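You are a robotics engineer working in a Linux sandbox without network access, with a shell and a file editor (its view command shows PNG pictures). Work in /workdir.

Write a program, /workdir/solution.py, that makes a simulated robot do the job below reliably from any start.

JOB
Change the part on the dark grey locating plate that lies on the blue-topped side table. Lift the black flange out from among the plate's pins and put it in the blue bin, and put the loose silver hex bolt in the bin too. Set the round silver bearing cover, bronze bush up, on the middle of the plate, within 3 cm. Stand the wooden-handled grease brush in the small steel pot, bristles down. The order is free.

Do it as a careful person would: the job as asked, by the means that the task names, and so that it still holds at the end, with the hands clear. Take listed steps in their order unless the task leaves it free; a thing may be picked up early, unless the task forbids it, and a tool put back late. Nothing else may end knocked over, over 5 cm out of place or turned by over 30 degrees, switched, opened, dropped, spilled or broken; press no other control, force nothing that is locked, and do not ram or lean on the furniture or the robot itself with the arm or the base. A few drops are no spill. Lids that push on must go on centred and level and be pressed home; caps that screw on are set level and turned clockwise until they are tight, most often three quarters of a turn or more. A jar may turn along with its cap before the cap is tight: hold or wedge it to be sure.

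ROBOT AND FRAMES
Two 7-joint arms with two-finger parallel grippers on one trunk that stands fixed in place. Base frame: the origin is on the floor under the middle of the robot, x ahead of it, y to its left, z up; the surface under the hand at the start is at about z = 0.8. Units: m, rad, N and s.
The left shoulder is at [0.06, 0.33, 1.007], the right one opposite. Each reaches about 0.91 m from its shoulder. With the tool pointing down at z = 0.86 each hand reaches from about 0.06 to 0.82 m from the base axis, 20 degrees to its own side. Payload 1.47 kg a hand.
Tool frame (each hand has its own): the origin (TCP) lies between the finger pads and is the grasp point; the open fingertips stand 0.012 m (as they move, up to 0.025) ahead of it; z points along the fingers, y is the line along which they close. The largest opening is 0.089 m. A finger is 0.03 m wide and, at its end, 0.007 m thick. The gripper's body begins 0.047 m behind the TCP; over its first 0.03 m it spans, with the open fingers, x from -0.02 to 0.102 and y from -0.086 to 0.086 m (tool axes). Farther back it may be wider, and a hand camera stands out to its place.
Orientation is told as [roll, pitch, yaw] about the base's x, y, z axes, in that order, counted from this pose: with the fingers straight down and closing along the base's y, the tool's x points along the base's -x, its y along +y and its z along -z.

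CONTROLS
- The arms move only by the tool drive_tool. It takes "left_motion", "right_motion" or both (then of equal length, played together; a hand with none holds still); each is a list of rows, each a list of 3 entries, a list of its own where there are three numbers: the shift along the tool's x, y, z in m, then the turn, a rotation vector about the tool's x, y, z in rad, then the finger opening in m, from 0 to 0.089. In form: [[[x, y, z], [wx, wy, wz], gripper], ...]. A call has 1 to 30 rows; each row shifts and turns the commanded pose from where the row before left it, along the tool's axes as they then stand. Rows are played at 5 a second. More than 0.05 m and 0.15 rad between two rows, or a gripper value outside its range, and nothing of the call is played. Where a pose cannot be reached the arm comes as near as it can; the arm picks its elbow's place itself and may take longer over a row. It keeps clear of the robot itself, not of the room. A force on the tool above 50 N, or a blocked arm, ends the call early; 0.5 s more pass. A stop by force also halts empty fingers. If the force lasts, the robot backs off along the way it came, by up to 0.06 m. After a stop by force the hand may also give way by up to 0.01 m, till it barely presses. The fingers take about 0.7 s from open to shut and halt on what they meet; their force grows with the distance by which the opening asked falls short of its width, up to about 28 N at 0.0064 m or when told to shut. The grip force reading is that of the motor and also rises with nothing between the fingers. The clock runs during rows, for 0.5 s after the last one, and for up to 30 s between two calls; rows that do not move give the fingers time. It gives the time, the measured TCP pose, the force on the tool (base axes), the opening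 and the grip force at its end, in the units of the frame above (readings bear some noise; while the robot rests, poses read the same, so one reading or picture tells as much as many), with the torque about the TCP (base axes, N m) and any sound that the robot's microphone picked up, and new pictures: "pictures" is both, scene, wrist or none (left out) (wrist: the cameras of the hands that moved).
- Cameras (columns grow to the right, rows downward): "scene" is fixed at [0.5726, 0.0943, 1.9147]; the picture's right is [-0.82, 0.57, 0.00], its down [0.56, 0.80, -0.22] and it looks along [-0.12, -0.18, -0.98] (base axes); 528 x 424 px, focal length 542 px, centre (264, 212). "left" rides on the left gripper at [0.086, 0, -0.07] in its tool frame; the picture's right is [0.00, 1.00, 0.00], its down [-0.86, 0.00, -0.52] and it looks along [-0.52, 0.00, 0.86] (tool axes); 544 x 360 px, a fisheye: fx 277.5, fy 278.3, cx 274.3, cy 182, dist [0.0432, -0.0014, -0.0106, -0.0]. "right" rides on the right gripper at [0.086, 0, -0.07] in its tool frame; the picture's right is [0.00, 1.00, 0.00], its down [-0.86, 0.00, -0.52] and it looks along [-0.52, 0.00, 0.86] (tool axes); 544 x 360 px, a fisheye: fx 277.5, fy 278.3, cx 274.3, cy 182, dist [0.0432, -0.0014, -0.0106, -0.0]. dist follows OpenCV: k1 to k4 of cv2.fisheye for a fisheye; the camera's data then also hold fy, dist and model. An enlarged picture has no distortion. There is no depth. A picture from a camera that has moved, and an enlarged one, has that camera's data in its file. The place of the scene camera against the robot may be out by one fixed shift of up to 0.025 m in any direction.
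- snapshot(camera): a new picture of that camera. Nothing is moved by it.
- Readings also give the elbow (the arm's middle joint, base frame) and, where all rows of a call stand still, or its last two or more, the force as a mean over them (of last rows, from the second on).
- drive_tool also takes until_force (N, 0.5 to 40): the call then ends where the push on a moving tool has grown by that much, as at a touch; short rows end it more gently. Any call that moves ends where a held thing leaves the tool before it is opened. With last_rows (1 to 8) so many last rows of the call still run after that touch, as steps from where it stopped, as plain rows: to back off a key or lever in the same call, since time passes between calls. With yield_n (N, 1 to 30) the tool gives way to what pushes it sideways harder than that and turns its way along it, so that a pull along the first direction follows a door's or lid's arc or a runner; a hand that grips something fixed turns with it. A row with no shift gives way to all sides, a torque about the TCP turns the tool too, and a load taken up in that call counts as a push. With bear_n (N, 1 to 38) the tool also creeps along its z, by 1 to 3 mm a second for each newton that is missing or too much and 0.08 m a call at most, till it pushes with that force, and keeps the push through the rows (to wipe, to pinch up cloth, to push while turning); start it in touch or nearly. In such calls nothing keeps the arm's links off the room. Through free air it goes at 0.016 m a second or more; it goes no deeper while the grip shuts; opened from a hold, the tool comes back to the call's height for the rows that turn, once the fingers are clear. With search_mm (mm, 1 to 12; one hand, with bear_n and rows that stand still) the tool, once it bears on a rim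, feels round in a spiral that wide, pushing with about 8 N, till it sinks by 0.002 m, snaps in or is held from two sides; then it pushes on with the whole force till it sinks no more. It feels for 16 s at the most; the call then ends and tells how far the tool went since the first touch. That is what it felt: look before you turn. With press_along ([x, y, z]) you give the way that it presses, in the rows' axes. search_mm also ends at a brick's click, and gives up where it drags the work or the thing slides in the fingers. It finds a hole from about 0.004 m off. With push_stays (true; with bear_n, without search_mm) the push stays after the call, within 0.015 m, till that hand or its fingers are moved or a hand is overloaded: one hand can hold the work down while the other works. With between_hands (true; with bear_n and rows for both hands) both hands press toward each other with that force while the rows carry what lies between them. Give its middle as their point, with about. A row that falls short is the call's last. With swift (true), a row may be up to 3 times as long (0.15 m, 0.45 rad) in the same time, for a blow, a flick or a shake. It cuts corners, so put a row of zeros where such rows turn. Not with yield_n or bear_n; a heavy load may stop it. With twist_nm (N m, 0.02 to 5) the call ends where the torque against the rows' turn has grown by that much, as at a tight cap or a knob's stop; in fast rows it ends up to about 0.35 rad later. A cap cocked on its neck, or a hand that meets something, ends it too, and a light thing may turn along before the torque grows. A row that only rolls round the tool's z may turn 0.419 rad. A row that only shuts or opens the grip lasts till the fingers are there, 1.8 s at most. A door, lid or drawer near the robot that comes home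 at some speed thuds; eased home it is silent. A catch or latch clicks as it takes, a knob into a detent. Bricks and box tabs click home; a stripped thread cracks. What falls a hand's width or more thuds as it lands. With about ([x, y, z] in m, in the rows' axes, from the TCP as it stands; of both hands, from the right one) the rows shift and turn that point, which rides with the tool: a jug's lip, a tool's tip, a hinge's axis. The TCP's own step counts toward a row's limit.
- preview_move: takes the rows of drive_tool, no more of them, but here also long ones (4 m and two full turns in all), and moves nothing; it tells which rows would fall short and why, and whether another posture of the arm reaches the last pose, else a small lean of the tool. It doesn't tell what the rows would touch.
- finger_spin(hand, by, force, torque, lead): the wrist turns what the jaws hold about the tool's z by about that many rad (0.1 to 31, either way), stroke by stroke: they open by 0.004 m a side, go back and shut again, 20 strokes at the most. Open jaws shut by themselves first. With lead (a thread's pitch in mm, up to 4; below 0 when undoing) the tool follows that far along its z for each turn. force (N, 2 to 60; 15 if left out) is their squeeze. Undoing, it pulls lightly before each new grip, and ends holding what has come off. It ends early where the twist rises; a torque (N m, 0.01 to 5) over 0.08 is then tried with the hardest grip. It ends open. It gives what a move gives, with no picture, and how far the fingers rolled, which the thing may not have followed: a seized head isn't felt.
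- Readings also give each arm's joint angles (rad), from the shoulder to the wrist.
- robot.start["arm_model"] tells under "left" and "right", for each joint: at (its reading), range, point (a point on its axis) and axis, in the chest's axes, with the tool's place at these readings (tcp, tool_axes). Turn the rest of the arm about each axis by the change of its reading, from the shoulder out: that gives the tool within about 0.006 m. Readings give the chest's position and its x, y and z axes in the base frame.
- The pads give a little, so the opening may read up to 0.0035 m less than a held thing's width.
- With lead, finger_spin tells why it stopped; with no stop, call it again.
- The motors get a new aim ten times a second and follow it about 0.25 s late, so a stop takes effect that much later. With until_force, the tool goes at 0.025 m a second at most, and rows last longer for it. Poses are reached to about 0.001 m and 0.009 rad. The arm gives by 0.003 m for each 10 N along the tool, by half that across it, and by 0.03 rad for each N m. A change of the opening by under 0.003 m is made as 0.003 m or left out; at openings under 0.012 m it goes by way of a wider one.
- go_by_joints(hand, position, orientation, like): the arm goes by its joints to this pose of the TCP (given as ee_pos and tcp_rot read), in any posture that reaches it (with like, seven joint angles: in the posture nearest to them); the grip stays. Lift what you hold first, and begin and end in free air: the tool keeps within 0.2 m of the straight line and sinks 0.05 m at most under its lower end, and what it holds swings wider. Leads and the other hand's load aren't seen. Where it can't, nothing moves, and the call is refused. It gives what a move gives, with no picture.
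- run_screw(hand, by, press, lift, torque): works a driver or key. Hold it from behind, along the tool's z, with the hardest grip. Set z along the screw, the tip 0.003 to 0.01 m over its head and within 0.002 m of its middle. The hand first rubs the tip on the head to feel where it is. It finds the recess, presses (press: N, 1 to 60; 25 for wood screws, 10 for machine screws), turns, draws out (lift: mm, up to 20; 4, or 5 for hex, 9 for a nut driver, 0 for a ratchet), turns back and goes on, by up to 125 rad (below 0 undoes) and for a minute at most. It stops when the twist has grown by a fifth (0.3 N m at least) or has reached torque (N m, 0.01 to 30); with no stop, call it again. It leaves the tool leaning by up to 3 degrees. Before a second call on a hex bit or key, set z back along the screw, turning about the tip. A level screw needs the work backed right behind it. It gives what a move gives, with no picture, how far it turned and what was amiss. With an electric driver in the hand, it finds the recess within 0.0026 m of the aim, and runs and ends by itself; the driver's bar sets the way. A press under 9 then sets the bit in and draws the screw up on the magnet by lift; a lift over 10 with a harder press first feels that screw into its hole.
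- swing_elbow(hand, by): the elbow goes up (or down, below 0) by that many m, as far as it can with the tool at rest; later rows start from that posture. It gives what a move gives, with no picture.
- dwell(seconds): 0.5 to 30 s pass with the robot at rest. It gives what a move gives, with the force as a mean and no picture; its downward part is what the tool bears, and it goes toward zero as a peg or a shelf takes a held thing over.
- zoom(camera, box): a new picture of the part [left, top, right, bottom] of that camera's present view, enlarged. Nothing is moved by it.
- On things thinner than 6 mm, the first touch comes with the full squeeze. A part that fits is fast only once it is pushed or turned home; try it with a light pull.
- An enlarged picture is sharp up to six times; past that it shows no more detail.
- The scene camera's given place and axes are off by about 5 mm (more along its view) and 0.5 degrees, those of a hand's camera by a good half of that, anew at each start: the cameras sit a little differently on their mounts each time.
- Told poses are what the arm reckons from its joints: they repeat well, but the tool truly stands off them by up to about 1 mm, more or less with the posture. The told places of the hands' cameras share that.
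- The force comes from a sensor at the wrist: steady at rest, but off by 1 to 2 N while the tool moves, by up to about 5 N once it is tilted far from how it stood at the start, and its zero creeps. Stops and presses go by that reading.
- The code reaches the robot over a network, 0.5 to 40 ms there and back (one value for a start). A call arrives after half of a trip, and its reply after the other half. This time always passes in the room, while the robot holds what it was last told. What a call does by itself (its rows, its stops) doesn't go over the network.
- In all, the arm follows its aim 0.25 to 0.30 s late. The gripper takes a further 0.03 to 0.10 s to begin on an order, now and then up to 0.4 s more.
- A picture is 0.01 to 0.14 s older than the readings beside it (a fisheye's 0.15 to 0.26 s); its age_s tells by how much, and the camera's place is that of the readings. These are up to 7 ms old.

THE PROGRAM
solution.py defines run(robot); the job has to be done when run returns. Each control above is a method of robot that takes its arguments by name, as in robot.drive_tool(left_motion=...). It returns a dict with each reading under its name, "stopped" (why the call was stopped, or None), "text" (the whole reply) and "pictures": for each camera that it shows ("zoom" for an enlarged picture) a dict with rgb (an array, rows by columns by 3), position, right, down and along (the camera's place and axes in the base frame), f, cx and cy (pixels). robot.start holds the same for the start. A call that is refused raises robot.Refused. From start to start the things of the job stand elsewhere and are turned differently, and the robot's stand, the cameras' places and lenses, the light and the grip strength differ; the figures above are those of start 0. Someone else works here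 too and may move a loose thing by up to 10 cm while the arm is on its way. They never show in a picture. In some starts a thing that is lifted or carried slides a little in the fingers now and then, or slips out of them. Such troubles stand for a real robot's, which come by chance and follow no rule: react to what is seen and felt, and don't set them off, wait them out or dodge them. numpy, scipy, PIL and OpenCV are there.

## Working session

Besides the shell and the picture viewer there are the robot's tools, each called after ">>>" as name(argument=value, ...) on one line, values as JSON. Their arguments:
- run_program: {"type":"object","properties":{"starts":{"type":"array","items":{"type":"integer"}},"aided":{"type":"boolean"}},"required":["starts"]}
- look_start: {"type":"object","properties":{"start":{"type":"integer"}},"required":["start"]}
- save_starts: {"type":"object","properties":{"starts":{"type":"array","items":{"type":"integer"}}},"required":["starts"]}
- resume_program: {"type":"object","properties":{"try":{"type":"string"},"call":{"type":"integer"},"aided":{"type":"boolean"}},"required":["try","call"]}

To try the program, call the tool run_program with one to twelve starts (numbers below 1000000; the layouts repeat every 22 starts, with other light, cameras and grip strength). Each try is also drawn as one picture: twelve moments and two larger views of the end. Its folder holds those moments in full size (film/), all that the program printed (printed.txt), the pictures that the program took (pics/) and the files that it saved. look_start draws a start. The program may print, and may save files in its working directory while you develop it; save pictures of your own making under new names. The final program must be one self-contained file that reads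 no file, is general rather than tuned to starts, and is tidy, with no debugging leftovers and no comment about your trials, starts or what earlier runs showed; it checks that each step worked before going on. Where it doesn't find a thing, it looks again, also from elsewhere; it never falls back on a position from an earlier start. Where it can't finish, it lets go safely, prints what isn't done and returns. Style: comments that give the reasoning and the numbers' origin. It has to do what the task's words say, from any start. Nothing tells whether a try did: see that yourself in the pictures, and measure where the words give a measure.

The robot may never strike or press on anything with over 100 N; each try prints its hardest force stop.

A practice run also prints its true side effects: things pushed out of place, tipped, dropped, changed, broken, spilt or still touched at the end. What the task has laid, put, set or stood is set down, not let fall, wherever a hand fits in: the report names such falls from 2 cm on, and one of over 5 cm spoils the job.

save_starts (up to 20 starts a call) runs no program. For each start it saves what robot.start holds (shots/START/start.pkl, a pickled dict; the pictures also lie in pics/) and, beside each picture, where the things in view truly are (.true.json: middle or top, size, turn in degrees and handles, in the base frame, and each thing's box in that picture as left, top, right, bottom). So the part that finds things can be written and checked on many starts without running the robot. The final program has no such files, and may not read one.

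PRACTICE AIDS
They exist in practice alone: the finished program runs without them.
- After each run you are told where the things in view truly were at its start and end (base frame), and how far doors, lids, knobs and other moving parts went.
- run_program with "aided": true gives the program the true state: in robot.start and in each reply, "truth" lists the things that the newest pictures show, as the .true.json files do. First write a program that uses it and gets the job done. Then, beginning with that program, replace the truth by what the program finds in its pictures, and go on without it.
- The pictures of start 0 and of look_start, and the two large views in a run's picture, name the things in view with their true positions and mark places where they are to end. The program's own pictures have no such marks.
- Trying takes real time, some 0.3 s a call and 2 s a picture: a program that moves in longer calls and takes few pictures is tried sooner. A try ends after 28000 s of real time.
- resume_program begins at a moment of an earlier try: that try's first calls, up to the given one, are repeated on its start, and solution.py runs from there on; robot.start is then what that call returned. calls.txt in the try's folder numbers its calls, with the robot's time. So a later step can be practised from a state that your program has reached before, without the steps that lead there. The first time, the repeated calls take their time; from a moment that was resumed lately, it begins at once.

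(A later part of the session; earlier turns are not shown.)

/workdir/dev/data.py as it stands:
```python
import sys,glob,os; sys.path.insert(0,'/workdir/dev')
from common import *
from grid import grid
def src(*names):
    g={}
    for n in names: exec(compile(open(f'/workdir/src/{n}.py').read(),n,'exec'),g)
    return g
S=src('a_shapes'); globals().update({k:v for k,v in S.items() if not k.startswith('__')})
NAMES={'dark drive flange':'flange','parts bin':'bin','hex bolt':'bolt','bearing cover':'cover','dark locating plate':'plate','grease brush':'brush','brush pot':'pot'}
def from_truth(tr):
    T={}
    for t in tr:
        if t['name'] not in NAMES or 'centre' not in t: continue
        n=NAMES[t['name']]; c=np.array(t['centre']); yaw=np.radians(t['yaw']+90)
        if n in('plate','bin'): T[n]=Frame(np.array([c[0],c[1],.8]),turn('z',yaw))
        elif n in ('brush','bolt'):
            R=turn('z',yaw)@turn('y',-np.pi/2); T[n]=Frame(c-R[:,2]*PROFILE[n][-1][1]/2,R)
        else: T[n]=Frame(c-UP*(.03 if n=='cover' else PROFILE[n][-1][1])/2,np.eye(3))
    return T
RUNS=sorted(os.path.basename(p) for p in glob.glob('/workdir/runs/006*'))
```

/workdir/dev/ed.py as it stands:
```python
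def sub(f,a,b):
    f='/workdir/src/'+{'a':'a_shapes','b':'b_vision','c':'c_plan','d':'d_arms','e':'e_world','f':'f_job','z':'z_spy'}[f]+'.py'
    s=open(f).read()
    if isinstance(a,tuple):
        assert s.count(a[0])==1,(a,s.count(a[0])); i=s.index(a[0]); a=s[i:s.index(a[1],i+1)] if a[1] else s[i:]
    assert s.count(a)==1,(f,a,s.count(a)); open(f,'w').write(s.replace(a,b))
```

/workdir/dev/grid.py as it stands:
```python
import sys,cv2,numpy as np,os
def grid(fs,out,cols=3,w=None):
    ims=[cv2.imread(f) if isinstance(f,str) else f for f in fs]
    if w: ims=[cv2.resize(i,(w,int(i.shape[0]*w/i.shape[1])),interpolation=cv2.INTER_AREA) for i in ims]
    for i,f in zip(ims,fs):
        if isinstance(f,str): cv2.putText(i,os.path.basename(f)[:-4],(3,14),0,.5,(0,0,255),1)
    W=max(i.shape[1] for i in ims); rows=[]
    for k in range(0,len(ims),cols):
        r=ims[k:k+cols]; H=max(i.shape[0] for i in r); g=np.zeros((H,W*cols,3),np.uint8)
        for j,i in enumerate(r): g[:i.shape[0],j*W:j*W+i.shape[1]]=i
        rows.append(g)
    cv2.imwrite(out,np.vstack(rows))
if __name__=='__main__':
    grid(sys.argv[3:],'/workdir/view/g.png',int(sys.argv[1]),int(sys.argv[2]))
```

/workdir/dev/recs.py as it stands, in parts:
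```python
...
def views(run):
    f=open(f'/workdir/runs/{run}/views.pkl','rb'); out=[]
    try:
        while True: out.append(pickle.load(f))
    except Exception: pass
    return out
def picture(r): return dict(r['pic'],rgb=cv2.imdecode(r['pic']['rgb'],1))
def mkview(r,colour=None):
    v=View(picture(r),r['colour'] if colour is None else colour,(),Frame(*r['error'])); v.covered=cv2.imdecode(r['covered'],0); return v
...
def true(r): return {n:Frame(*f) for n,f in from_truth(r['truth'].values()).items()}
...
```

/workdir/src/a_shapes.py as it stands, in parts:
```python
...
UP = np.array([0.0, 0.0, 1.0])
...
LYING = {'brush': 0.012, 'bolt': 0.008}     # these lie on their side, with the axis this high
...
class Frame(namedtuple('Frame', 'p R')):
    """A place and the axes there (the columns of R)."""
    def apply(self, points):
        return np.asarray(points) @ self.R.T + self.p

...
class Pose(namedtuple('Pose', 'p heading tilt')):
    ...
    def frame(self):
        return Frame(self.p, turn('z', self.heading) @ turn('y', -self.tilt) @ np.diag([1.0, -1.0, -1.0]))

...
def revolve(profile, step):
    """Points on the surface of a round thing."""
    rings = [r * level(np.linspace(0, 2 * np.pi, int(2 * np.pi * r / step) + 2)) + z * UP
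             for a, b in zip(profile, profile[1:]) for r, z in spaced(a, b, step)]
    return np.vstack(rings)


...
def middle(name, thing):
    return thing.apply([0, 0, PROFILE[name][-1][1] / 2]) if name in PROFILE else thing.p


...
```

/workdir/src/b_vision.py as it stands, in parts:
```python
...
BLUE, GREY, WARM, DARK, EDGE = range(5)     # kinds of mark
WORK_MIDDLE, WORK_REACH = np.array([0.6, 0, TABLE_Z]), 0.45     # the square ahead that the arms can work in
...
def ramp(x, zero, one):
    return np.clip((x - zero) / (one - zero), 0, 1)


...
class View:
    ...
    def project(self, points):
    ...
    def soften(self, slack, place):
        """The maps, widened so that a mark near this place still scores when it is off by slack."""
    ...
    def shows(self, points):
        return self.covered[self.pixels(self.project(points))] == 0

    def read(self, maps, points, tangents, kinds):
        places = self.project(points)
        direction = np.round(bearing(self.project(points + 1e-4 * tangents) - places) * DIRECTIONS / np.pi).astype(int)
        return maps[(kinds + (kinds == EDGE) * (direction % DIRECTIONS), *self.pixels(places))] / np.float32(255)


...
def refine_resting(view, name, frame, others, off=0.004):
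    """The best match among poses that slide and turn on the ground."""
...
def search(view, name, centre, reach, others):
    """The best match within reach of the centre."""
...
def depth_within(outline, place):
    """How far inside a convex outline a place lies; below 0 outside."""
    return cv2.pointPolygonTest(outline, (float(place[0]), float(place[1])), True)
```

```bash
cd /workdir; cat src/e_world.py; cat src/z_spy.py; cat dev/recs.py dev/ed.py dev/sum.sh
```

```text
# ---------------------------------------------------------------------------
# Keeping track of where the things are.
# ---------------------------------------------------------------------------

THINGS = ('plate', 'bin', 'flange', 'cover', 'pot', 'brush', 'bolt')       # the large ones, which hide others, first
# Right matches fit by 0.55 to 0.85. Wrong ones stay under 0.4 unless they share edges with the right one.
CHANCE, FOUND, SURE = 0.3, 0.45, 0.6
IN_VIEW = 0.3                       # the least share of a thing's marks to judge it by

Load = namedtuple('Load', 'name hand grip in_hand')


def line_of_sight(view, name, frame):
    """From the top of a thing, over its middle, to the camera."""
    top = frame.apply(np.vstack(solid_parts(name, 0.01)))[:, 2].max()
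    return view.camera.p - [*middle(name, frame)[:2], top]


def in_plain_view(view, name, match):
    return match.seen > 0.5 and unit(line_of_sight(view, name, match.frame))[2] > STEEP


def brush_in(pot, view):
    """The brush, if it stands in this pot: its wood then covers a third of the mouth or more."""
    mouth = pot.apply(revolve([(0, 0.08), (0.0228, 0.08)], 0.002))
    wood = view.read(view.soften(0.001, mouth[0]), mouth, UP, WARM) * view.shows(mouth)
    return Frame(pot.p + POT_FLOOR * UP, np.eye(3)) if wood.mean() > 0.12 else None


class World:
    """What is known of the things on the table and in the hand, and the cameras that tell it."""

    def __init__(self, robot, arms):
        self.robot, self.arms = robot, arms
        self.things, self.doubt, self.last_seen = {}, {}, {}
        self.load = self.table = self.standing_brush = None
        pictures = robot.start['pictures']
        self.colours = {camera: table_colour(picture) for camera, picture in pictures.items()}
        self.errors = {'scene': STILL}
        for hand in HANDS:
            view = View(pictures[hand], self.colours[hand])
            self.errors[hand] = camera_error(view, finger_outline(arms.frame(hand)), STILL, view.camera.axis)

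    def others(self, name):
        """All that stands or lies about, but for this thing."""
        things = dict(self.things, brush=self.standing_brush) if self.standing_brush else self.things
        return {other: frame for other, frame in things.items() if other != name}

    def view(self, camera, mask_load=True):
        if camera == 'scene':
            # Four enlarged quarters give about 1.3 mm a pixel, enough for the bolt.
            v, u = np.array(self.robot.start['pictures'][camera]['rgb'].shape[:2]) // 2
            tiles = [[self.robot.zoom(camera=camera, box=[int(left), int(top), int(left + u), int(top + v)])['pictures']['zoom']
                      for left in (0, u)] for top in (0, v)]
            picture = dict(tiles[0][0], rgb=np.vstack([np.hstack([tile['rgb'] for tile in row]) for row in tiles]))
            parts = [part for hand in HANDS for part in self.arms.parts(hand)]
        else:
            picture = self.robot.snapshot(camera=camera)['pictures'][camera]
            parts = [part for part in self.arms.parts(camera) if ((part - picture['position']) @ picture['along']).min() > 0.015]
        if self.load and mask_load:
            held = self.arms.frame(self.load.hand) @ self.load.in_hand
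            parts += [held.apply(part) for part in solid_parts(self.load.name, 0.01)]
        return View(picture, self.colours[camera], parts, self.errors[camera])

    def believable(self, name, match):
        """A good match, and on the table: the yellow line on the floor has the brush's colour and width."""
        if match.fit < FOUND or match.seen < IN_VIEW:
            return False
        place = middle(name, match.frame)
        return name not in PROFILE or depth_within(self.table, place) > -0.03 or ground_at(self.things, place) > TABLE_Z

    def note(self, name, match, view):
        """Take a match for the thing's place, unless it only repeats a better one."""
        sight = line_of_sight(view, name, match.frame)
        # 1 mm from the arm and a quarter of a degree from the camera, stretched by a slanting view.
        doubt = (0.001 + 0.004 * np.linalg.norm(sight)) / max(unit(sight)[2], 0.1) / np.sqrt(match.seen)
        if (name not in self.things or doubt < 1.2 * self.doubt[name]
                or shifted_by(name, self.things[name], match.frame) > 1.5 * doubt + self.doubt[name]):
            self.things[name], self.doubt[name] = match.frame, doubt

    def follow(self, view, name, thorough):
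        """Find a thing where it was or as far off as someone may have moved it.
        Gives True if it was found, False if its place is empty and None if its place is hidden."""
        others = self.others(name)
        match = refine_resting(view, name, self.things[name], others)
        if match.seen < IN_VIEW:
            return None
        plain = in_plain_view(view, name, match)
        if thorough or (plain and match.fit < SURE):
            rival = search(view, name, middle(name, self.things[name]), 0.14, others)
            if self.believable(name, rival) and in_plain_view(view, name, rival) and rival.fit > match.fit + 0.04:
                match = rival
        if self.believable(name, match):
            self.note(name, match, view)
            return True
        # The bolt may mirror the bin and so fit poorly even in plain view.
        return False if match.fit < CHANCE or (plain and name != 'bolt') else None

    def look(self, hand, target=None):
        """Bring all that this hand's camera sees up to date. The target must not be gone."""
        view = self.view(hand, mask_load=False)
        if self.load:
            self.measure_load(view)
            held = self.arms.frame(hand) @ self.load.in_hand
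            view.cover([held.apply(part) for part in solid_parts(self.load.name, 0.01)])
        found = {name: self.follow(view, name, name == target) for name in list(self.things)}
        if target and not found[target]:
            from_above = self.follow(self.view('scene'), target, True)
            if not from_above and False in (found[target], from_above):
                raise Setback(f'the {target} is not where it was')

    def measure_load(self, view):
        """Between flat pads a thing can slide two ways and turn about the line along which they close."""
        name, hand, _, in_hand = self.load
        if name == 'bolt':                  # its marks hold only from above, and the bin leaves it room to spare
            return
        tool = self.arms.frame(hand)
        x, y, z = tool.R.T

        def fitted(frame, off):
            return refine(view, name, frame, [off * x, off * z, 0.001 * y], [12 * off * y], self.things)

        held = tool @ in_hand
        match = fitted(held, 0.002)
        for drop in (0, 0.012):
            slid = fitted(fitted(Frame(held.p - drop * UP, held.R), 0.008).frame, 0.002)
            if slid.fit > match.fit + 0.02:
                match = slid
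        if match.fit > FOUND and match.seen > 0.5:
            self.load = self.load._replace(in_hand=tool.inverse() @ match.frame)

    def survey(self):
        """Find everything anew in the scene camera. Gives that view."""
        view = self.view('scene')
        self.table = table_outline(view)
        self.last_seen, self.things, self.standing_brush = self.things, {}, None
        self.find_missing(view, WORK_MIDDLE, WORK_REACH)
        return view

    def find_missing(self, view, centre, reach):
        for name in THINGS:
            if name not in self.missing():
                continue
            match = search(view, name, centre, reach, self.others(name))
            if name in self.last_seen:
                brush = name == 'pot' and brush_in(self.last_seen[name], view)
                stayed = refine_resting(view, name, self.last_seen[name], dict(self.things, brush=brush) if brush else self.others(name))
                if self.believable(name, stayed) and stayed.fit > match.fit - 0.05:
                    match, self.things[name] = stayed, self.last_seen[name]
            if self.believable(name, match):
                self.note(name, match, view)
                if name == 'pot' and 'brush' not in self.things:
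                    self.standing_brush = brush_in(match.frame, view)

    def missing(self):
        return [name for name in THINGS if name not in self.others(None)]

    def correct_scene_camera(self, overview, hand):
        """The scene camera's place may be out by 25 mm; what a hand's camera sees tells by how much."""
        view, close = self.view(hand), {}
        for name, frame in self.things.items():
            match = search(view, name, middle(name, frame), 0.05, close)
            if match.fit > FOUND and match.seen > 0.5:
                close[name] = match.frame
        if len(close) < 2:
            return False
        shift = np.median([middle(name, self.things[name]) - middle(name, close[name]) for name in close], axis=0)
        self.errors['scene'] = camera_error(overview, edges_of(close, overview.camera.p), Frame(shift, np.eye(3)), UP)
        return True


# ---- DEV ONLY: logging; truth is only compared, never used
NAMES={'dark drive flange':'flange','parts bin':'bin','hex bolt':'bolt','bearing cover':'cover','dark locating plate':'plate','grease brush':'brush','brush pot':'pot'}
import time as _time, pickle as _pickle
_LOG=open('log.txt','w',buffering=1)
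class Spy:
    def __init__(s,r): s.r=r; s.start=r.start; s.Refused=r.Refused; s.truth={}; s.n=0; s.t=0; s.note(r.start)
    def note(s,rep):
        s.t=rep.get('time_s',s.t)
        for t in rep.get('truth',[]):
            if t['name'] in NAMES and 'centre' in t: s.truth[NAMES[t['name']]]=t
    def __getattr__(s,k):
        def f(**a):
            s.n+=1; rep=getattr(s.r,k)(**a); s.note(rep)
            if rep.get('stopped'): L('stop',rep['stopped'][:90],[(rep[h+'_ee_pos'],rep[h+'_force'],rep[h+'_width']) for h in HANDS if h+'_motion' in a])
            if k=='preview_move' and 'would fall short' in rep['text']: L('preview',rep['text'][:150])
            if 'heard' in rep: L('heard',rep['heard'])
            return rep
        return f
def L(*a): print('%3d %5.1f'%(SPY.n,SPY.t),*a,file=_LOG)
def _errs(w):
    o=[]; T=dict(w.things)
    if w.load: T[w.load.name]=w.arms.frame(w.load.hand)@w.load.in_hand
    for n,f in T.items():
        c=f.apply([0,0,.015]) if n=='cover' else middle(n,f)
        if n in SPY.truth:
            t=SPY.truth[n]; e=apart(c,t['centre'])*1000
            dy=np.degrees(wrap(yaw_of(n,f)-np.radians(t['yaw']+90))) if n=='bin' else 0
            o.append('%s%s %.0f%s%s'%('*' if w.load and n==w.load.name else '',n[:3],e,'/%.0fdeg'%dy if abs(dy)>1.5 else '','!!' if e>8 else ''))
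        else:
            old=_SEEN.get(n)
            if not(w.load and n==w.load.name) and (old is None or apart(old,c)>.004): o.append('%s@%s'%(n[:3],c.round(3))); _SEEN[n]=c
    return ' '.join(o)
_SEEN={}
def _wrap(cls,name,after):
    old=getattr(cls,name)
    def new(self,*a,**k):
        try: r=old(self,*a,**k)
        except Setback as e:
            if name in('transfer','empty_hand','survey'): L('SETBACK in',name,e)
            if name=='plan': _pickle.dump(({n:tuple(f) for n,f in self.world.things.items()},self.world.table,a),open('noplan_%d.pkl'%SPY.n,'wb'))
            raise
        after(self,r,*a); return r
    setattr(cls,name,new)
def _opt(o): return None if not o else '%s room %.0f h%.0f t%.0f %s'%(o.hand,o.room*1000,*np.degrees(o.pose[1:3]),o.pose.p.round(3))
_wrap(World,'look',lambda w,r,*a:L('look',*a,_errs(w),*([middle(w.load.name,w.load.in_hand).round(3),w.arms.width(w.load.hand)] if w.load else [])))
_wrap(World,'follow',lambda w,r,v,n,th:(r is False or (th and not r)) and L('  follow',n,r,v.picture['rgb'].shape))
_wrap(World,'survey',lambda w,r:L('survey',_errs(w),'missing',w.missing(),[(n,t['centre'],t['tilt']) for n,t in SPY.truth.items() if n in w.missing() or (n not in LYING and t['tilt']>3)]))
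_wrap(Job,'plan',lambda j,p,n:L('PLAN',n,'staged' if p.staged else '',_opt(p.pick),'->',_opt(p.put)))
_wrap(Job,'choose_set_down',lambda j,o,st,c:(not c or not o or apart(c.pose.p,o.pose.p)>.004 or o.room!=c.room) and L('  put',st,_opt(o)))
_wrap(Job,'transfer',lambda j,r,n:L('DONE',n))
_wrap(Job,'empty_hand',lambda j,r:None)
_wrap(Job,'survey',lambda j,r:None)
_REC=open('views.pkl','wb')
def _rec(w,v,cam):
    ok,png=cv2.imencode('.png',v.picture['rgb'])
    _pickle.dump(dict(n=SPY.n,cam=cam,pic=dict(v.picture,rgb=png),covered=cv2.imencode('.png',v.covered)[1],colour=w.colours[cam],error=tuple(w.errors[cam]),things={n:tuple(f) for n,f in w.things.items()},doubt=dict(w.doubt),table=w.table,
      load=w.load and (w.load.name,w.load.hand,tuple(w.load.in_hand)),truth=dict(SPY.truth),readings={k:x for k,x in w.arms.readings.items() if k not in('pictures','truth','arm_model')}),_REC); _REC.flush()
_wrap(World,'view',_rec)
_run=run
def run(robot):
    global SPY
    SPY=Spy(robot); t0=_time.process_time(); _run(SPY); L('END cpu',round(_time.process_time()-t0))
from data import *
G=src('a_shapes','b_vision','c_plan','d_arms','e_world','f_job'); globals().update({k:v for k,v in G.items() if not k.startswith('__') and k!='run'})
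def views(run):
    f=open(f'/workdir/runs/{run}/views.pkl','rb'); out=[]
    try:
        while True: out.append(pickle.load(f))
    except Exception: pass
    return out
def picture(r): return dict(r['pic'],rgb=cv2.imdecode(r['pic']['rgb'],1))
def mkview(r,colour=None):
    v=View(picture(r),r['colour'] if colour is None else colour,(),Frame(*r['error'])); v.covered=cv2.imdecode(r['covered'],0); return v
def things(r): return {n:Frame(*f) for n,f in r['things'].items()}
def true(r): return {n:Frame(*f) for n,f in from_truth(r['truth'].values()).items()}
def draw(view,found,S=2):
    im=cv2.resize(view.picture['rgb'][...,::-1],None,fx=S,fy=S,interpolation=cv2.INTER_CUBIC)
    for n,f in found.items():
        m=marks_of(n,f.inverse().apply(view.camera.p))
        for uv,k,w in zip(view.project(f.apply(m.points))*S-.5,m.kinds,m.weights):
            if k==4: cv2.circle(im,tuple(np.round(np.clip(uv,-1e4,1e4)*16).astype(int)),10,(0,255,0),-1,cv2.LINE_AA,4)
    return im
def sub(f,a,b):
    f='/workdir/src/'+{'a':'a_shapes','b':'b_vision','c':'c_plan','d':'d_arms','e':'e_world','f':'f_job','z':'z_spy'}[f]+'.py'
    s=open(f).read()
    if isinstance(a,tuple):
        assert s.count(a[0])==1,(a,s.count(a[0])); i=s.index(a[0]); a=s[i:s.index(a[1],i+1)] if a[1] else s[i:]
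    assert s.count(a)==1,(f,a,s.count(a)); open(f,'w').write(s.replace(a,b))
#!/bin/bash
for d in /workdir/runs/$1_*; do echo "== $(basename $d) $(grep -c PLAN $d/log.txt) plans, $(tail -1 $d/log.txt)"; tail -n +2 $d/log.txt | grep -E 'SETBACK|!!|heard|False \(|missing \[.[a-z]' | cut -c1-${2:-150} | head -${3:-14}; grep -h -E "Not done|Stopped|Error" $d/printed.txt; done
```

```bash
cd /workdir; cat src/f_job.py
```

```text
# ---------------------------------------------------------------------------
# The job.
# ---------------------------------------------------------------------------

# The flange goes first: it frees the plate and needs the bin's whole width. The brush goes last: standing, it is in the way.
GOALS = {'flange': 'bin', 'bolt': 'bin', 'cover': 'plate', 'brush': 'pot'}
ROOMY = 0.006                       # twice the error of a place seen from close by
TRIES = 8                           # for each thing
NUDGE = 6                           # N; a stop on the way in, well over the sensor's 2 N error in motion

Plan = namedtuple('Plan', 'score grip pick put staged')


class Job:
    def __init__(self, robot):
        self.robot, self.arms = robot, Arms(robot)
        self.world = World(robot, self.arms)
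        self.order, self.tries = list(GOALS), dict.fromkeys(GOALS, 0)
        self.staged = set()
        self.random = np.random.default_rng(0)

    # -- getting about

    def hover(self, pose, load=None):
        """The pose straight above at which hand and load clear everything on the table."""
        load = load or self.world.load
        points = hand_parts(0.02, 0.02) + ([load.in_hand.apply(np.vstack(solid_parts(load.name, 0.01)))] if load else [])
        cruise = CRUISE_Z + (0.045 if self.world.standing_brush else 0)         # it stands that much taller than the bin
        return pose.raised(max(0, cruise - pose.frame.apply(np.vstack(points))[:, 2].min()))

    def route(self, hand, start, end, load=None):
        """Straight up, then over to above the end."""
        up = self.hover(start, load)
        return [up] + [self.hover(pose, load) for pose in self.arms.arc(hand, up, self.hover(end, load))]

    def rise(self, hand):
        here = self.arms.pose(hand)
        if self.hover(here).p[2] > here.p[2] + 0.005:
            self.arms.go(hand, [self.hover(here)], stride=0.025)

    def travel(self, hand, end):
        self.rise(hand)
        self.arms.go(hand, self.route(hand, self.arms.pose(hand), end), stride=0.03 if self.world.load else 0.04)

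    def park(self):
        for hand in HANDS:
            self.rise(hand)
            self.arms.park(hand)

    def look_from_above(self, place):
        """Bring the nearer hand's camera over a place, looking down from 0.4 over the table. Gives that hand."""
        hand = min(HANDS, key=lambda hand: apart(place, self.arms.shoulders[hand]))
        self.arms.park(HANDS[1 - HANDS.index(hand)])
        shoulder = self.arms.shoulders[hand]
        heading = bearing(place - shoulder)
        # Tilted by 0.35 the camera stands 0.057 beyond the TCP and looks past the open fingers.
        reach = np.clip(apart(place, shoulder) - 0.057, 0.36, 0.65)
        self.arms.opening[hand] = OPEN
        self.travel(hand, Pose(shoulder + reach * level(heading), heading, 0.35).at_height(PARK_Z))
        return hand

    # -- finding

    def calibrate(self):
        self.park()
        overview = self.world.survey()
        for place in ([0.52, -0.02, TABLE_Z], [0.6, 0.1, TABLE_Z]):
            if self.world.correct_scene_camera(overview, self.look_from_above(np.array(place))):
                break
        self.world.things = {}

    def survey(self):
        """Find everything; what the scene camera misses is looked for from over the bin and four other places."""
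        self.park()
        world = self.world
        world.survey()
        places = [world.things['bin'].p] if 'bin' in world.things else []
        for place in places + [np.array([x, y, TABLE_Z]) for y in (0.2, -0.1) for x in (0.4, 0.7)]:
            if all(self.tries.get(name, 0) >= TRIES for name in world.missing()):
                return
            view = world.view(self.look_from_above(place))
            world.find_missing(view, view.camera.p, 0.3)

    def at_goal(self, name):
        things = self.world.things
        if name == 'brush':
            return self.world.standing_brush is not None
        if name not in things or GOALS[name] not in things:
            return False
        offset = things[GOALS[name]].inverse().apply(middle(name, things[name]))[:2]
        if name == 'cover':                 # half of the task's 3 cm leaves the rest for the error of the measurement
            return np.hypot(*offset) < 0.015
        if name == 'flange' and abs(offset[0]) < 0.012 and not self.at_goal('bolt'):
            return False                    # in the bin's very middle it leaves the hand no room to lay the bolt down
        return (np.abs(offset) < BIN_FOOT).all()

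    # -- planning

    def whims(self, name, shape):
        """A little chance in the liking after two tries, so that a way that fails is not tried for ever."""
        return self.random.normal(0, 0.0005 * max(0, self.tries[name] - 2), shape)

    def spots(self, name, staged):
        others = self.world.others(name)
        spots, liking = free_spots(name, others, self.world.table) if staged else goal_spots(name, others)
        return spots, liking[:, None] + self.whims(name, len(HEADINGS))

    def plans(self, name):
        """For the best ways of gripping and each hand, the best set-down at the goal and on a free spot."""
        thing, heights = self.world.things[name], HeightMap(self.world.others(name))
        ways = [(grip, rank(self.arms.shoulders, heights, np.vstack(hand_parts(grip.enter, 0.004)), grip.tilt,
                            grip.places, grip.headings, grip.liking + self.whims(name, len(grip.places))))
                for grip in grips(name, thing, self.world.things)]
        ways = sorted([way for way in ways if way[1]], key=lambda way: -way[1][0].score)[:16]
        for staged in (False, True):
            spots = self.spots(name, staged)
            for grip, picks in ways:
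                shoulders = {pick.hand: self.arms.shoulders[pick.hand] for pick in picks}
                puts = set_downs(shoulders, heights, name, as_gripped(name, picks[0].pose.frame, thing), grip, *spots)
                for hand in {put.hand for put in puts}:
                    pick, put = [next(option for option in options if option.hand == hand) for options in (picks, puts)]
                    # The hand that is out already is worth a millimetre or two.
                    yield Plan(pick.score + put.score - 0.002 * self.arms.is_parked(hand), grip, pick, put, staged)

    def plan(self, name):
        """The best plan that the arm can follow. Where no one grip suits both ends with room
        to spare, the thing is staged: put down on a free spot, to be gripped anew."""
        def merit(plan):
            detour = plan.staged * (ROOMY if name in self.staged else 0.001)
            return round(min(plan.pick.room, ROOMY) + min(plan.put.room, ROOMY) - detour, 4), plan.score

        for plan in sorted(self.plans(name), key=merit, reverse=True):
            hand, pick, put = plan.pick.hand, plan.pick.pose, plan.put.pose
            self.arms.park(HANDS[1 - HANDS.index(hand)])
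            load = Load(name, hand, plan.grip, as_gripped(name, pick.frame, self.world.things[name]))
            if self.arms.can_follow(hand, self.route(hand, self.arms.pose(hand), pick) + [pick] + self.route(hand, pick, put, load) + [put]):
                return plan
        self.order.sort(key=name.__eq__)            # the others go first, which may make room
        raise Setback(f'no grip on the {name} is in reach and has room')

    # -- taking up and setting down

    def approach(self, name, plan):
        """Come down round the thing, with a look before each stage and before closing.
        Gives False if the thing or its neighbours are no longer where the plan needs them."""
        hand, planned, before = plan.pick.hand, plan.pick.pose, self.world.things[name]
        # 0.055 over the grip the fingertips are still clear of the tallest thing that they take.
        for height, allowed in ((0.055, 0.01), (0.0, 0.006), (None, 0.006)):
            last = self.world.things[name]
            self.world.look(hand, name)
            now = self.world.things[name]
            spin = wrap(yaw_of(name, now) - yaw_of(name, before))
            aim = Pose(middle(name, now) + turn('z', spin) @ (planned.p - middle(name, before)), planned.heading + spin, planned.tilt)
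            if shifted_by(name, last, now) > allowed:
                return False
            if height is None:
                return True
            room = HeightMap(self.world.others(name)).room(
                np.vstack(hand_parts(plan.grip.enter, 0.004)), aim.tilt, aim.p[None], np.array([aim.heading]))[0]
            if room < min(plan.pick.room, ROOMY) - 0.0025:
                return False
            self.arms.go(hand, [aim.at_height(self.arms.pose(hand).p[2]), aim.raised(height)], until_force=NUDGE)

    def take(self, name):
        """Grip a thing and lift it. Gives whether it is to be staged."""
        for _ in range(5):
            plan = self.plan(name)
            hand, grip = plan.pick.hand, plan.grip
            self.arms.opening[hand] = grip.enter
            self.travel(hand, plan.pick.pose)
            if self.approach(name, plan):
                break
            self.rise(hand)
        else:
            raise Setback(f'the {name} does not stay where it was seen')
        self.staged.discard(name)
        self.arms.set_fingers(hand, 0.0)
        # The pads give by up to 3.5 mm, and a thing that sits askew reads a little wider.
        if not -0.008 < self.arms.width(hand) - grip.width < 0.005:
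            width = self.arms.width(hand)
            self.arms.set_fingers(hand, grip.enter)
            raise Setback(f'the fingers closed to {width:.3f} m instead of {grip.width:.3f} m')
        self.world.load = Load(name, hand, grip, as_gripped(name, self.arms.frame(hand), self.world.things.pop(name)))
        self.lift()
        return plan.staged

    def lift(self):
        """Near the table's edge the load first goes inward, low down, so that a slip would leave it on the table."""
        name, hand, grip, in_hand = self.world.load
        here = self.arms.pose(hand).raised(0.02)
        steps = np.arange(7) * 0.02
        shifts = (steps[:, None, None] * level(HEADINGS)).reshape(-1, 3)
        poses = here.tilt, here.p + shifts, np.full(len(shifts), here.heading)
        points = np.vstack(hand_parts(grip.width, 0.004) + [in_hand.apply(part) for part in solid_parts(name, 0.003)])
        room = HeightMap(self.world.others(name)).room(points, *poses)
        free = (room >= np.clip(room[0], ROOMY, 0.014)) & np.isfinite(strain(self.arms.shoulders[hand], *poses))
        centre = middle(name, here.frame @ in_hand)
        inward = max([np.zeros(3), *shifts[np.logical_and.accumulate(free.reshape(len(steps), -1)).ravel()]],
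                     key=lambda shift: min(depth_within(self.world.table, centre + shift), 0.14) - 0.2 * np.linalg.norm(shift))
        there = here._replace(p=here.p + inward)
        self.arms.go(hand, [here, there, self.hover(there)], stride=0.025)

    def holding(self):
        """Empty fingers shut; the thinnest thing, the bolt's shank, keeps them 10 mm apart."""
        return self.world.load is not None and self.arms.width(self.world.load.hand) > 0.005

    def choose_set_down(self, staged, chosen):
        """A set-down for the load as it now sits, the one chosen before if that still has room; None if there is none."""
        name, hand, grip, in_hand = self.world.load
        options = set_downs({hand: self.arms.shoulders[hand]}, HeightMap(self.world.others(name)), name, in_hand, grip, *self.spots(name, staged))
        if chosen and options:
            alike = [option for option in options if option.pose.heading == chosen.pose.heading
                     and option.room >= min(options[0].room, ROOMY + 0.002) - 0.0025]
            nearest = min(alike, key=lambda option: apart(option.pose.p, chosen.pose.p), default=None)
            if nearest and apart(nearest.pose.p, chosen.pose.p) < 0.012 and abs(nearest.pose.tilt - chosen.pose.tilt) < 0.1:
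                return nearest
        here = self.arms.pose(hand)
        best_by_heading = {}
        for option in options:
            best_by_heading.setdefault(option.pose.heading, option)
        return next((option for option in list(best_by_heading.values())[:12]
                     if self.arms.can_follow(hand, self.route(hand, here, option.pose) + [option.pose])), None)

    def lower(self, staged):
        """Carry the load over its place and down till it stands. Gives whether that place is a staging spot."""
        name, hand = self.world.load[:2]
        option, touched, blocked = None, False, 0
        for _ in range(14):
            if not self.holding():
                break
            self.world.look(hand, GOALS[name] if option and not staged else None)
            option = self.choose_set_down(staged, option)
            if not option:
                if staged:
                    break
                staged = True
                continue
            here, aim = self.arms.pose(hand), option.pose
            gap = here.p[2] - aim.p[2]
            if touched and gap < 0.008 and apart(here.p, aim.p) < 0.02:
                return staged
            # A slide in the fingers can feel like a touch once; a second early touch is something in the way.
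            blocked += touched
            if blocked > 1:
                break
            touched = False
            if apart(here.p, aim.p) > 0.012 or abs(wrap(aim.heading - here.heading)) + abs(aim.tilt - here.tilt) > 0.12:
                self.travel(hand, aim)
                continue
            # The last 2 cm go at 15 mm a second, since a stop takes effect a quarter of a second late.
            last = gap < 0.03
            way = [aim.at_height(here.p[2]), aim.raised(-0.015 if last else 0.02)]
            stopped = self.arms.follow(hand, way, stride=0.003 if last else 0.02, until_force=10 if name == 'flange' else 4)
            touched = bool(self.arms.readings['stopped'])
            if not touched and (last or stopped):
                break
        raise Setback(f'the {name} ' + ('could not be set down' if self.holding() else 'slipped out of the fingers'))

    def let_go(self):
        name, hand, grip, _ = self.world.load
        self.arms.set_fingers(hand, grip.leave)
        self.world.load = None
        # 0.1 up also clears the standing brush, which is taller than the bin.
        self.arms.go(hand, [self.arms.pose(hand).raised(0.1)], stride=0.02)

    def transfer(self, name):
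        if self.lower(self.take(name)):
            self.staged.add(name)
        self.let_go()

    def empty_hand(self):
        """Set down what a setback has left in the hand: on a free spot if it can, else straight below."""
        if self.world.load:                 # a stop may have halted the fingers part way
            self.arms.set_fingers(self.world.load.hand, 0.0)
        try:
            if self.holding():
                self.lower(True)
        except (Setback, self.robot.Refused):
            if self.holding():
                hand = self.world.load.hand
                self.arms.follow(hand, [self.arms.pose(hand).at_height(TABLE_Z)], stride=0.004, until_force=NUDGE)
        if self.holding():
            self.let_go()
        self.world.load = None

    # -- the whole

    def undone(self):
        return [name for name in self.order if not self.at_goal(name)]

    def next_thing(self):
        """The first thing still to do that is found, along with a free place for it; None if there is none."""
        things = self.world.things
        for name in self.undone():
            if name not in things or GOALS[name] not in things:
                self.tries[name] += TRIES // 3
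            elif self.tries[name] < TRIES:
                # Flange and cover need 0.098 between their axes.
                if name != 'cover' or 'flange' not in things or apart(things['flange'].p, things['plate'].p) > 0.11:
                    self.tries[name] += 1
                    return name
        return None

    def work(self):
        """Every round begins with empty hands and a survey, which also checks the rounds before it."""
        for _ in range(len(GOALS) * TRIES):
            try:
                self.empty_hand()
                self.survey()
                name = self.next_thing()
                if not name:
                    break
                self.transfer(name)
            except (Setback, self.robot.Refused) as setback:
                print('Setback:', str(setback).split(';')[0])
        self.empty_hand()
        self.park()


def run(robot):
    job = Job(robot)
    try:
        job.calibrate()
        job.work()
    except (Setback, robot.Refused) as setback:
        print('Stopped:', setback)
    for name in job.undone():
        print(f'Not done: the {name} was not seen in its place ({GOALS[name]}).')
```

```bash
cd /workdir/dev; cat data.py; head -30 ../runs/011_start53/log.txt | cut -c1-200; cat > t_inpot.py <<'E'
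from recs import *
R=views('011_start53')
ims=[]
for r in R:
    if r['cam']!='scene': continue
    v=mkview(r); T=true(r); pot=T['pot']
    m=refine_resting(v,'pot',pot,{})
    mouth = m.frame.apply(revolve([(0, 0.08), (0.0228, 0.08)], 0.002))
    wood = v.read(v.soften(0.001, mouth[0]), mouth, UP, WARM) * v.shows(mouth)
    print(r['n'],round(m.fit,2),wood.mean(),np.exp(r['colour']))
    u,w=v.project(m.frame.apply([0,0,.08])).astype(int)
    a=v.picture['rgb'][max(0,w-50):w+50,max(0,u-50):u+50,::-1]; b=np.dstack([v.maps[WARM][max(0,w-50):w+50,max(0,u-50):u+50]]*3)
    ims.append(cv2.resize(np.vstack([a,b]),(300,600),interpolation=cv2.INTER_NEAREST))
cv2.imwrite('../view/g.png',np.hstack(ims[:4]))
E
python t_inpot.py
```

```text
import sys,glob,os; sys.path.insert(0,'/workdir/dev')
from common import *
from grid import grid
def src(*names):
    g={}
    for n in names: exec(compile(open(f'/workdir/src/{n}.py').read(),n,'exec'),g)
    return g
S=src('a_shapes'); globals().update({k:v for k,v in S.items() if not k.startswith('__')})
NAMES={'dark drive flange':'flange','parts bin':'bin','hex bolt':'bolt','bearing cover':'cover','dark locating plate':'plate','grease brush':'brush','brush pot':'pot'}
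def from_truth(tr):
    T={}
    for t in tr:
        if t['name'] not in NAMES or 'centre' not in t: continue
        n=NAMES[t['name']]; c=np.array(t['centre']); yaw=np.radians(t['yaw']+90)
        if n in('plate','bin'): T[n]=Frame(np.array([c[0],c[1],.8]),turn('z',yaw))
        elif n in ('brush','bolt'):
            R=turn('z',yaw)@turn('y',-np.pi/2); T[n]=Frame(c-R[:,2]*PROFILE[n][-1][1]/2,R)
        else: T[n]=Frame(c-UP*(.03 if n=='cover' else PROFILE[n][-1][1])/2,np.eye(3))
    return T
RUNS=sorted(os.path.basename(p) for p in glob.glob('/workdir/runs/006*'))
 10  20.8 survey pla 32!! bin 28!! fla 33!! cov 32!! pot 29!! bol 29!! missing [] []
 18  36.6 survey pla 1 bin 3 fla 0 cov 2 pot 1 bol 1 missing [] []
 19  36.6 PLAN flange staged right room 14 h40 t50 [ 0.827 -0.102  0.855] -> right room 20 h50 t50 [ 0.493 -0.173  0.841]
 21  46.3 look right flange pla 2 bin 3 fla 1 cov 2 pot 1 bol 1
 23  52.1 look right flange pla 1 bin 3 fla 1 cov 2 pot 1 bol 1
 25  55.6 look right flange pla 1 bin 3 fla 2 cov 2 pot 1 bol 1
 28  61.2 look right None pla 1 bin 3 cov 2 pot 1 bol 1 *fla 3 [-0.004 -0.     0.007] 0.0464
 29  61.2   put True right room 20 h50 t51 [ 0.493 -0.172  0.84 ]
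 31  65.9   follow pot False (360, 544, 3)
 31  65.9 look right None pla 1 bin 6 cov 2 pot 1 bol 1 *fla 2 [-0.004 -0.     0.007] 0.0464
 33  74.3 look right None pla 1 bin 6 cov 1 pot 1 bol 2 *fla 1 [-0.005  0.001  0.01 ] 0.0464
 37  79.4   follow pot False (360, 544, 3)
 37  79.4 look right None pla 1 bin 7 cov 1 pot 1 bol 2 *fla 15!! [-0.022  0.     0.002] 0.0464
 37  79.4   put True right room 20 h60 t60 [ 0.484 -0.177  0.853]
 39  88.5 look right None pla 1 bin 7 cov 1 pot 1 bol 1 *fla 15!! [-0.022  0.     0.002] 0.0464
 40  92.2 stop stopped in row 13 (right hand): the force on the tool changed by as much as was asked; the [([0.4843, -0.1773, 0.8483], [0.0, 0.1, -8.9], 0.0464)]
 41  92.2 look right None pla 1 bin 7 cov 1 pot 1 bol 1 *fla 2 [-0.008  0.001  0.011] 0.0464
 41  92.2   put True right room 20 h60 t60 [ 0.492 -0.175  0.845]
 43  96.1 DONE flange
 50 104.7 survey pla 1 bin 3 fla 1 cov 1 pot 1 bol 1 missing [] []
 51 104.7 PLAN flange  left room 20 h-50 t8 [ 0.492 -0.175  0.854] -> left room 8 h20 t8 [0.513 0.192 0.857]
 54 117.1 look left flange pla 1 bin 3 fla 1 cov 1 pot 2 bol 2
 56 122.7 look left flange pla 1 bin 3 fla 0 cov 1 pot 2 bol 1
 58 126.3 look left flange pla 1 bin 3 fla 0 cov 1 pot 2 bol 1
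 61 131.6 look left None pla 1 bin 3 cov 2 pot 2 bol 1 *fla 1 [-0.008 -0.     0.019] 0.0475
 62 131.6   put False left room 8 h20 t8 [0.513 0.192 0.856]
 64 136.5 look left bin pla 1 bin 1 cov 2 pot 4 bol 3 *fla 2 [-0.008 -0.     0.019] 0.0475
 66 144.9   follow bin None (360, 544, 3)
 70 144.9 look left bin pla 1 bin 1 cov 2 pot 4 bol 3 *fla 2 [-0.008 -0.     0.019] 0.0475
 71 148.7 stop stopped in row 11 (left hand): the force on the tool changed by as much as was asked; the  [([0.5111, 0.1907, 0.8585], [-0.3, -0.2, -11.5], 0.0475)]
10 0.64 0.22562037 [111.986145 129.62373  169.6785  ]
18 0.7 0.19777074 [111.986145 129.62373  169.6785  ]
50 0.7 0.19891791 [111.986145 129.62373  169.6785  ]
70 0.69 0.19770564 [111.986145 129.62373  169.6785  ]
76 0.7 0.19777888 [111.986145 129.62373  169.6785  ]
85 0.7 0.19856806 [111.986145 129.62373  169.6785  ]
105 0.72 0.07612888 [111.986145 129.62373  169.6785  ]
111 0.72 0.07856969 [111.986145 129.62373  169.6785  ]
120 0.7 0.19723375 [111.986145 129.62373  169.6785  ]
146 0.7 0.19768123 [111.986145 129.62373  169.6785  ]
```

View /workdir/view/g.png

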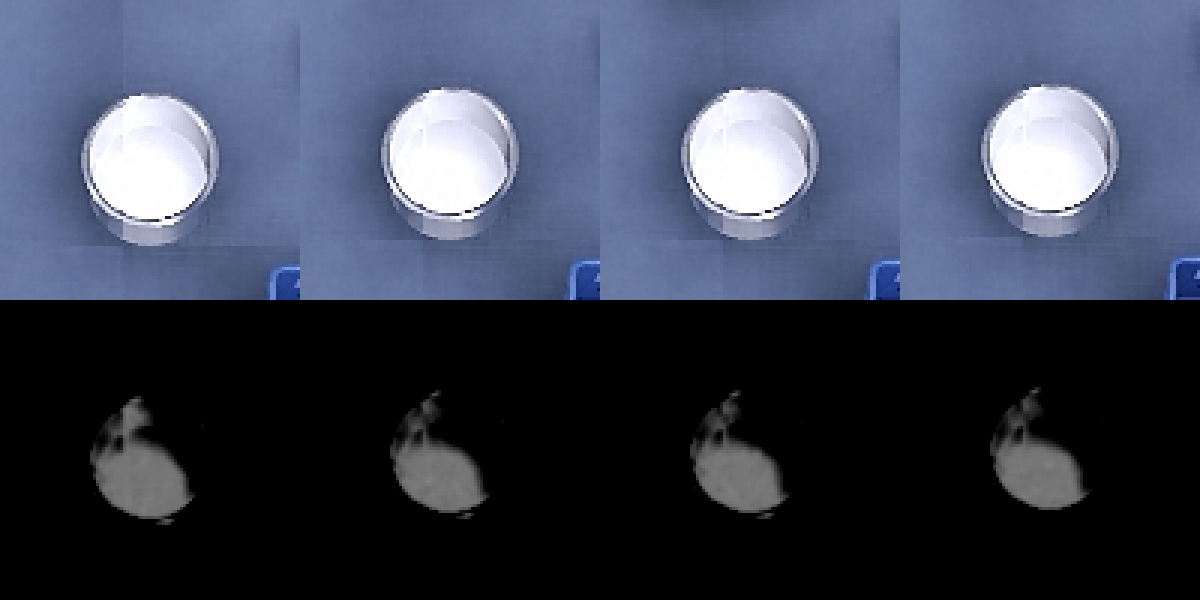

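```bash
cd /workdir/dev; python - <<'E'
from ed import sub
sub('b',"""        warm = ramp(blueness, -0.36, -0.48)
""","""        # A glare on steel, burnt out to white, has lost the colour cast and must not pass for wood.
        warm = ramp(blueness, -0.36, -0.48) * ramp(picture['rgb'][..., 2].astype(np.float32), 240, 215)
""")
E
cat > t_inpot.py <<'E'
from recs import *
for run in sorted(os.listdir('../runs')):
    if run[:3] not in ('009','011'): continue
    R=[r for r in views(run) if r['cam']=='scene']
    out=[]
    for r in (R[1],R[-1]):
        v=mkview(r); T=true(r); pot=T['pot']
        up=r['truth']['brush']['centre'][2]>.85
        m=refine_resting(v,'pot',pot,{'brush':Frame(pot.p,np.eye(3))} if up else {})
        mouth = m.frame.apply(revolve([(0, 0.08), (0.0228, 0.08)], 0.002))
        wood = v.read(v.soften(0.001, mouth[0]), mouth, UP, WARM) * v.shows(mouth)
        b=search(v,'brush',WORK_MIDDLE,WORK_REACH,{n:f for n,f in T.items() if n not in LYING})
        c=refine_resting(v,'cover',T['cover'],{})
        out.append('%s pot %.2f wood %.2f lying %.2f/%.2f d%.2f cover %.2f |'%('UP' if up else '--',m.fit,wood.mean(),b.fit,b.seen,depth_within(r['table'],middle('brush',b.frame)),c.fit))
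    print(run,*out)
E
python t_inpot.py
```

```text
009_start22 -- pot 0.56 wood 0.00 lying 0.77/1.00 d0.04 cover 0.88 | UP pot 0.59 wood 0.48 lying 0.26/1.00 d-0.02 cover 0.88 |
009_start23 -- pot 0.66 wood 0.00 lying 0.74/1.00 d0.03 cover 0.81 | UP pot 0.65 wood 0.49 lying 0.52/1.00 d-0.06 cover 0.83 |
009_start26 -- pot 0.72 wood 0.00 lying 0.76/1.00 d0.03 cover 0.82 | UP pot 0.72 wood 0.42 lying 0.17/1.00 d-0.02 cover 0.83 |
009_start27 -- pot 0.71 wood 0.00 lying 0.72/1.00 d0.04 cover 0.74 | UP pot 0.70 wood 0.47 lying 0.22/1.00 d-0.01 cover 0.84 |
009_start28 -- pot 0.72 wood 0.00 lying 0.74/1.00 d0.07 cover 0.84 | UP pot 0.68 wood 0.48 lying 0.22/0.89 d-0.01 cover 0.86 |
009_start32 -- pot 0.68 wood 0.00 lying 0.77/1.00 d0.03 cover 0.85 | UP pot 0.64 wood 0.46 lying 0.15/1.00 d-0.02 cover 0.85 |
009_start34 -- pot 0.66 wood 0.00 lying 0.74/1.00 d0.03 cover 0.84 | UP pot 0.65 wood 0.44 lying 0.37/0.95 d-0.19 cover 0.86 |
009_start35 -- pot 0.72 wood 0.00 lying 0.78/1.00 d0.05 cover 0.84 | UP pot 0.72 wood 0.29 lying 0.15/0.55 d0.10 cover 0.86 |
009_start38 -- pot 0.68 wood 0.00 lying 0.76/1.00 d0.02 cover 0.84 | UP pot 0.64 wood 0.51 lying 0.22/1.00 d-0.02 cover 0.86 |
009_start40 -- pot 0.74 wood 0.00 lying 0.77/1.00 d0.02 cover 0.84 | UP pot 0.70 wood 0.40 lying 0.50/1.00 d-0.29 cover 0.86 |
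009_start42 -- pot 0.70 wood 0.00 lying 0.75/1.00 d0.01 cover 0.86 | -- pot 0.70 wood 0.00 lying 0.21/1.00 d-0.02 cover 0.86 |
009_start43 -- pot 0.59 wood 0.00 lying 0.69/1.00 d-0.41 cover 0.84 | -- pot 0.59 wood 0.00 lying 0.68/1.00 d-0.41 cover 0.84 |
011_start27 -- pot 0.71 wood 0.00 lying 0.71/1.00 d0.04 cover 0.73 | UP pot 0.69 wood 0.45 lying 0.16/1.00 d-0.02 cover 0.84 |
011_start42 -- pot 0.70 wood 0.00 lying 0.75/1.00 d0.01 cover 0.86 | UP pot 0.65 wood 0.47 lying 0.23/0.43 d0.16 cover 0.86 |
011_start43 -- pot 0.69 wood 0.00 lying 0.75/1.00 d0.02 cover 0.85 | UP pot 0.65 wood 0.47 lying 0.44/1.00 d-0.13 cover 0.86 |
011_start44 -- pot 0.57 wood 0.00 lying 0.76/1.00 d0.03 cover 0.83 | UP pot 0.51 wood 0.60 lying 0.48/1.00 d-0.19 cover 0.85 |
011_start46 -- pot 0.72 wood 0.00 lying 0.79/1.00 d0.05 cover 0.88 | UP pot 0.71 wood 0.48 lying 0.05/0.42 d0.11 cover 0.88 |
011_start47 -- pot 0.75 wood 0.00 lying 0.75/1.00 d0.05 cover 0.84 | UP pot 0.73 wood 0.30 lying 0.21/1.00 d-0.02 cover 0.84 |
011_start51 -- pot 0.69 wood 0.00 lying 0.75/1.00 d0.03 cover 0.85 | UP pot 0.63 wood 0.54 lying 0.28/1.00 d-0.02 cover 0.87 |
011_start52 -- pot 0.76 wood 0.00 lying 0.78/1.00 d0.02 cover 0.85 | UP pot 0.74 wood 0.28 lying 0.28/1.00 d-0.19 cover 0.87 |
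011_start53 -- pot 0.74 wood 0.00 lying 0.79/1.00 d0.05 cover 0.84 | -- pot 0.74 wood 0.00 lying 0.76/1.00 d0.03 cover 0.85 |
011_start58 -- pot 0.67 wood 0.00 lying 0.75/1.00 d0.01 cover 0.85 | UP pot 0.65 wood 0.48 lying 0.28/0.94 d-0.03 cover 0.84 |
011_start59 -- pot 0.71 wood 0.00 lying 0.78/1.00 d0.04 cover 0.82 | UP pot 0.71 wood 0.41 lying 0.43/1.00 d-0.21 cover 0.85 |
011_start61 -- pot 0.68 wood 0.00 lying 0.76/1.00 d0.04 cover 0.82 | UP pot 0.63 wood 0.53 lying 0.24/1.00 d-0.02 cover 0.84 |
```

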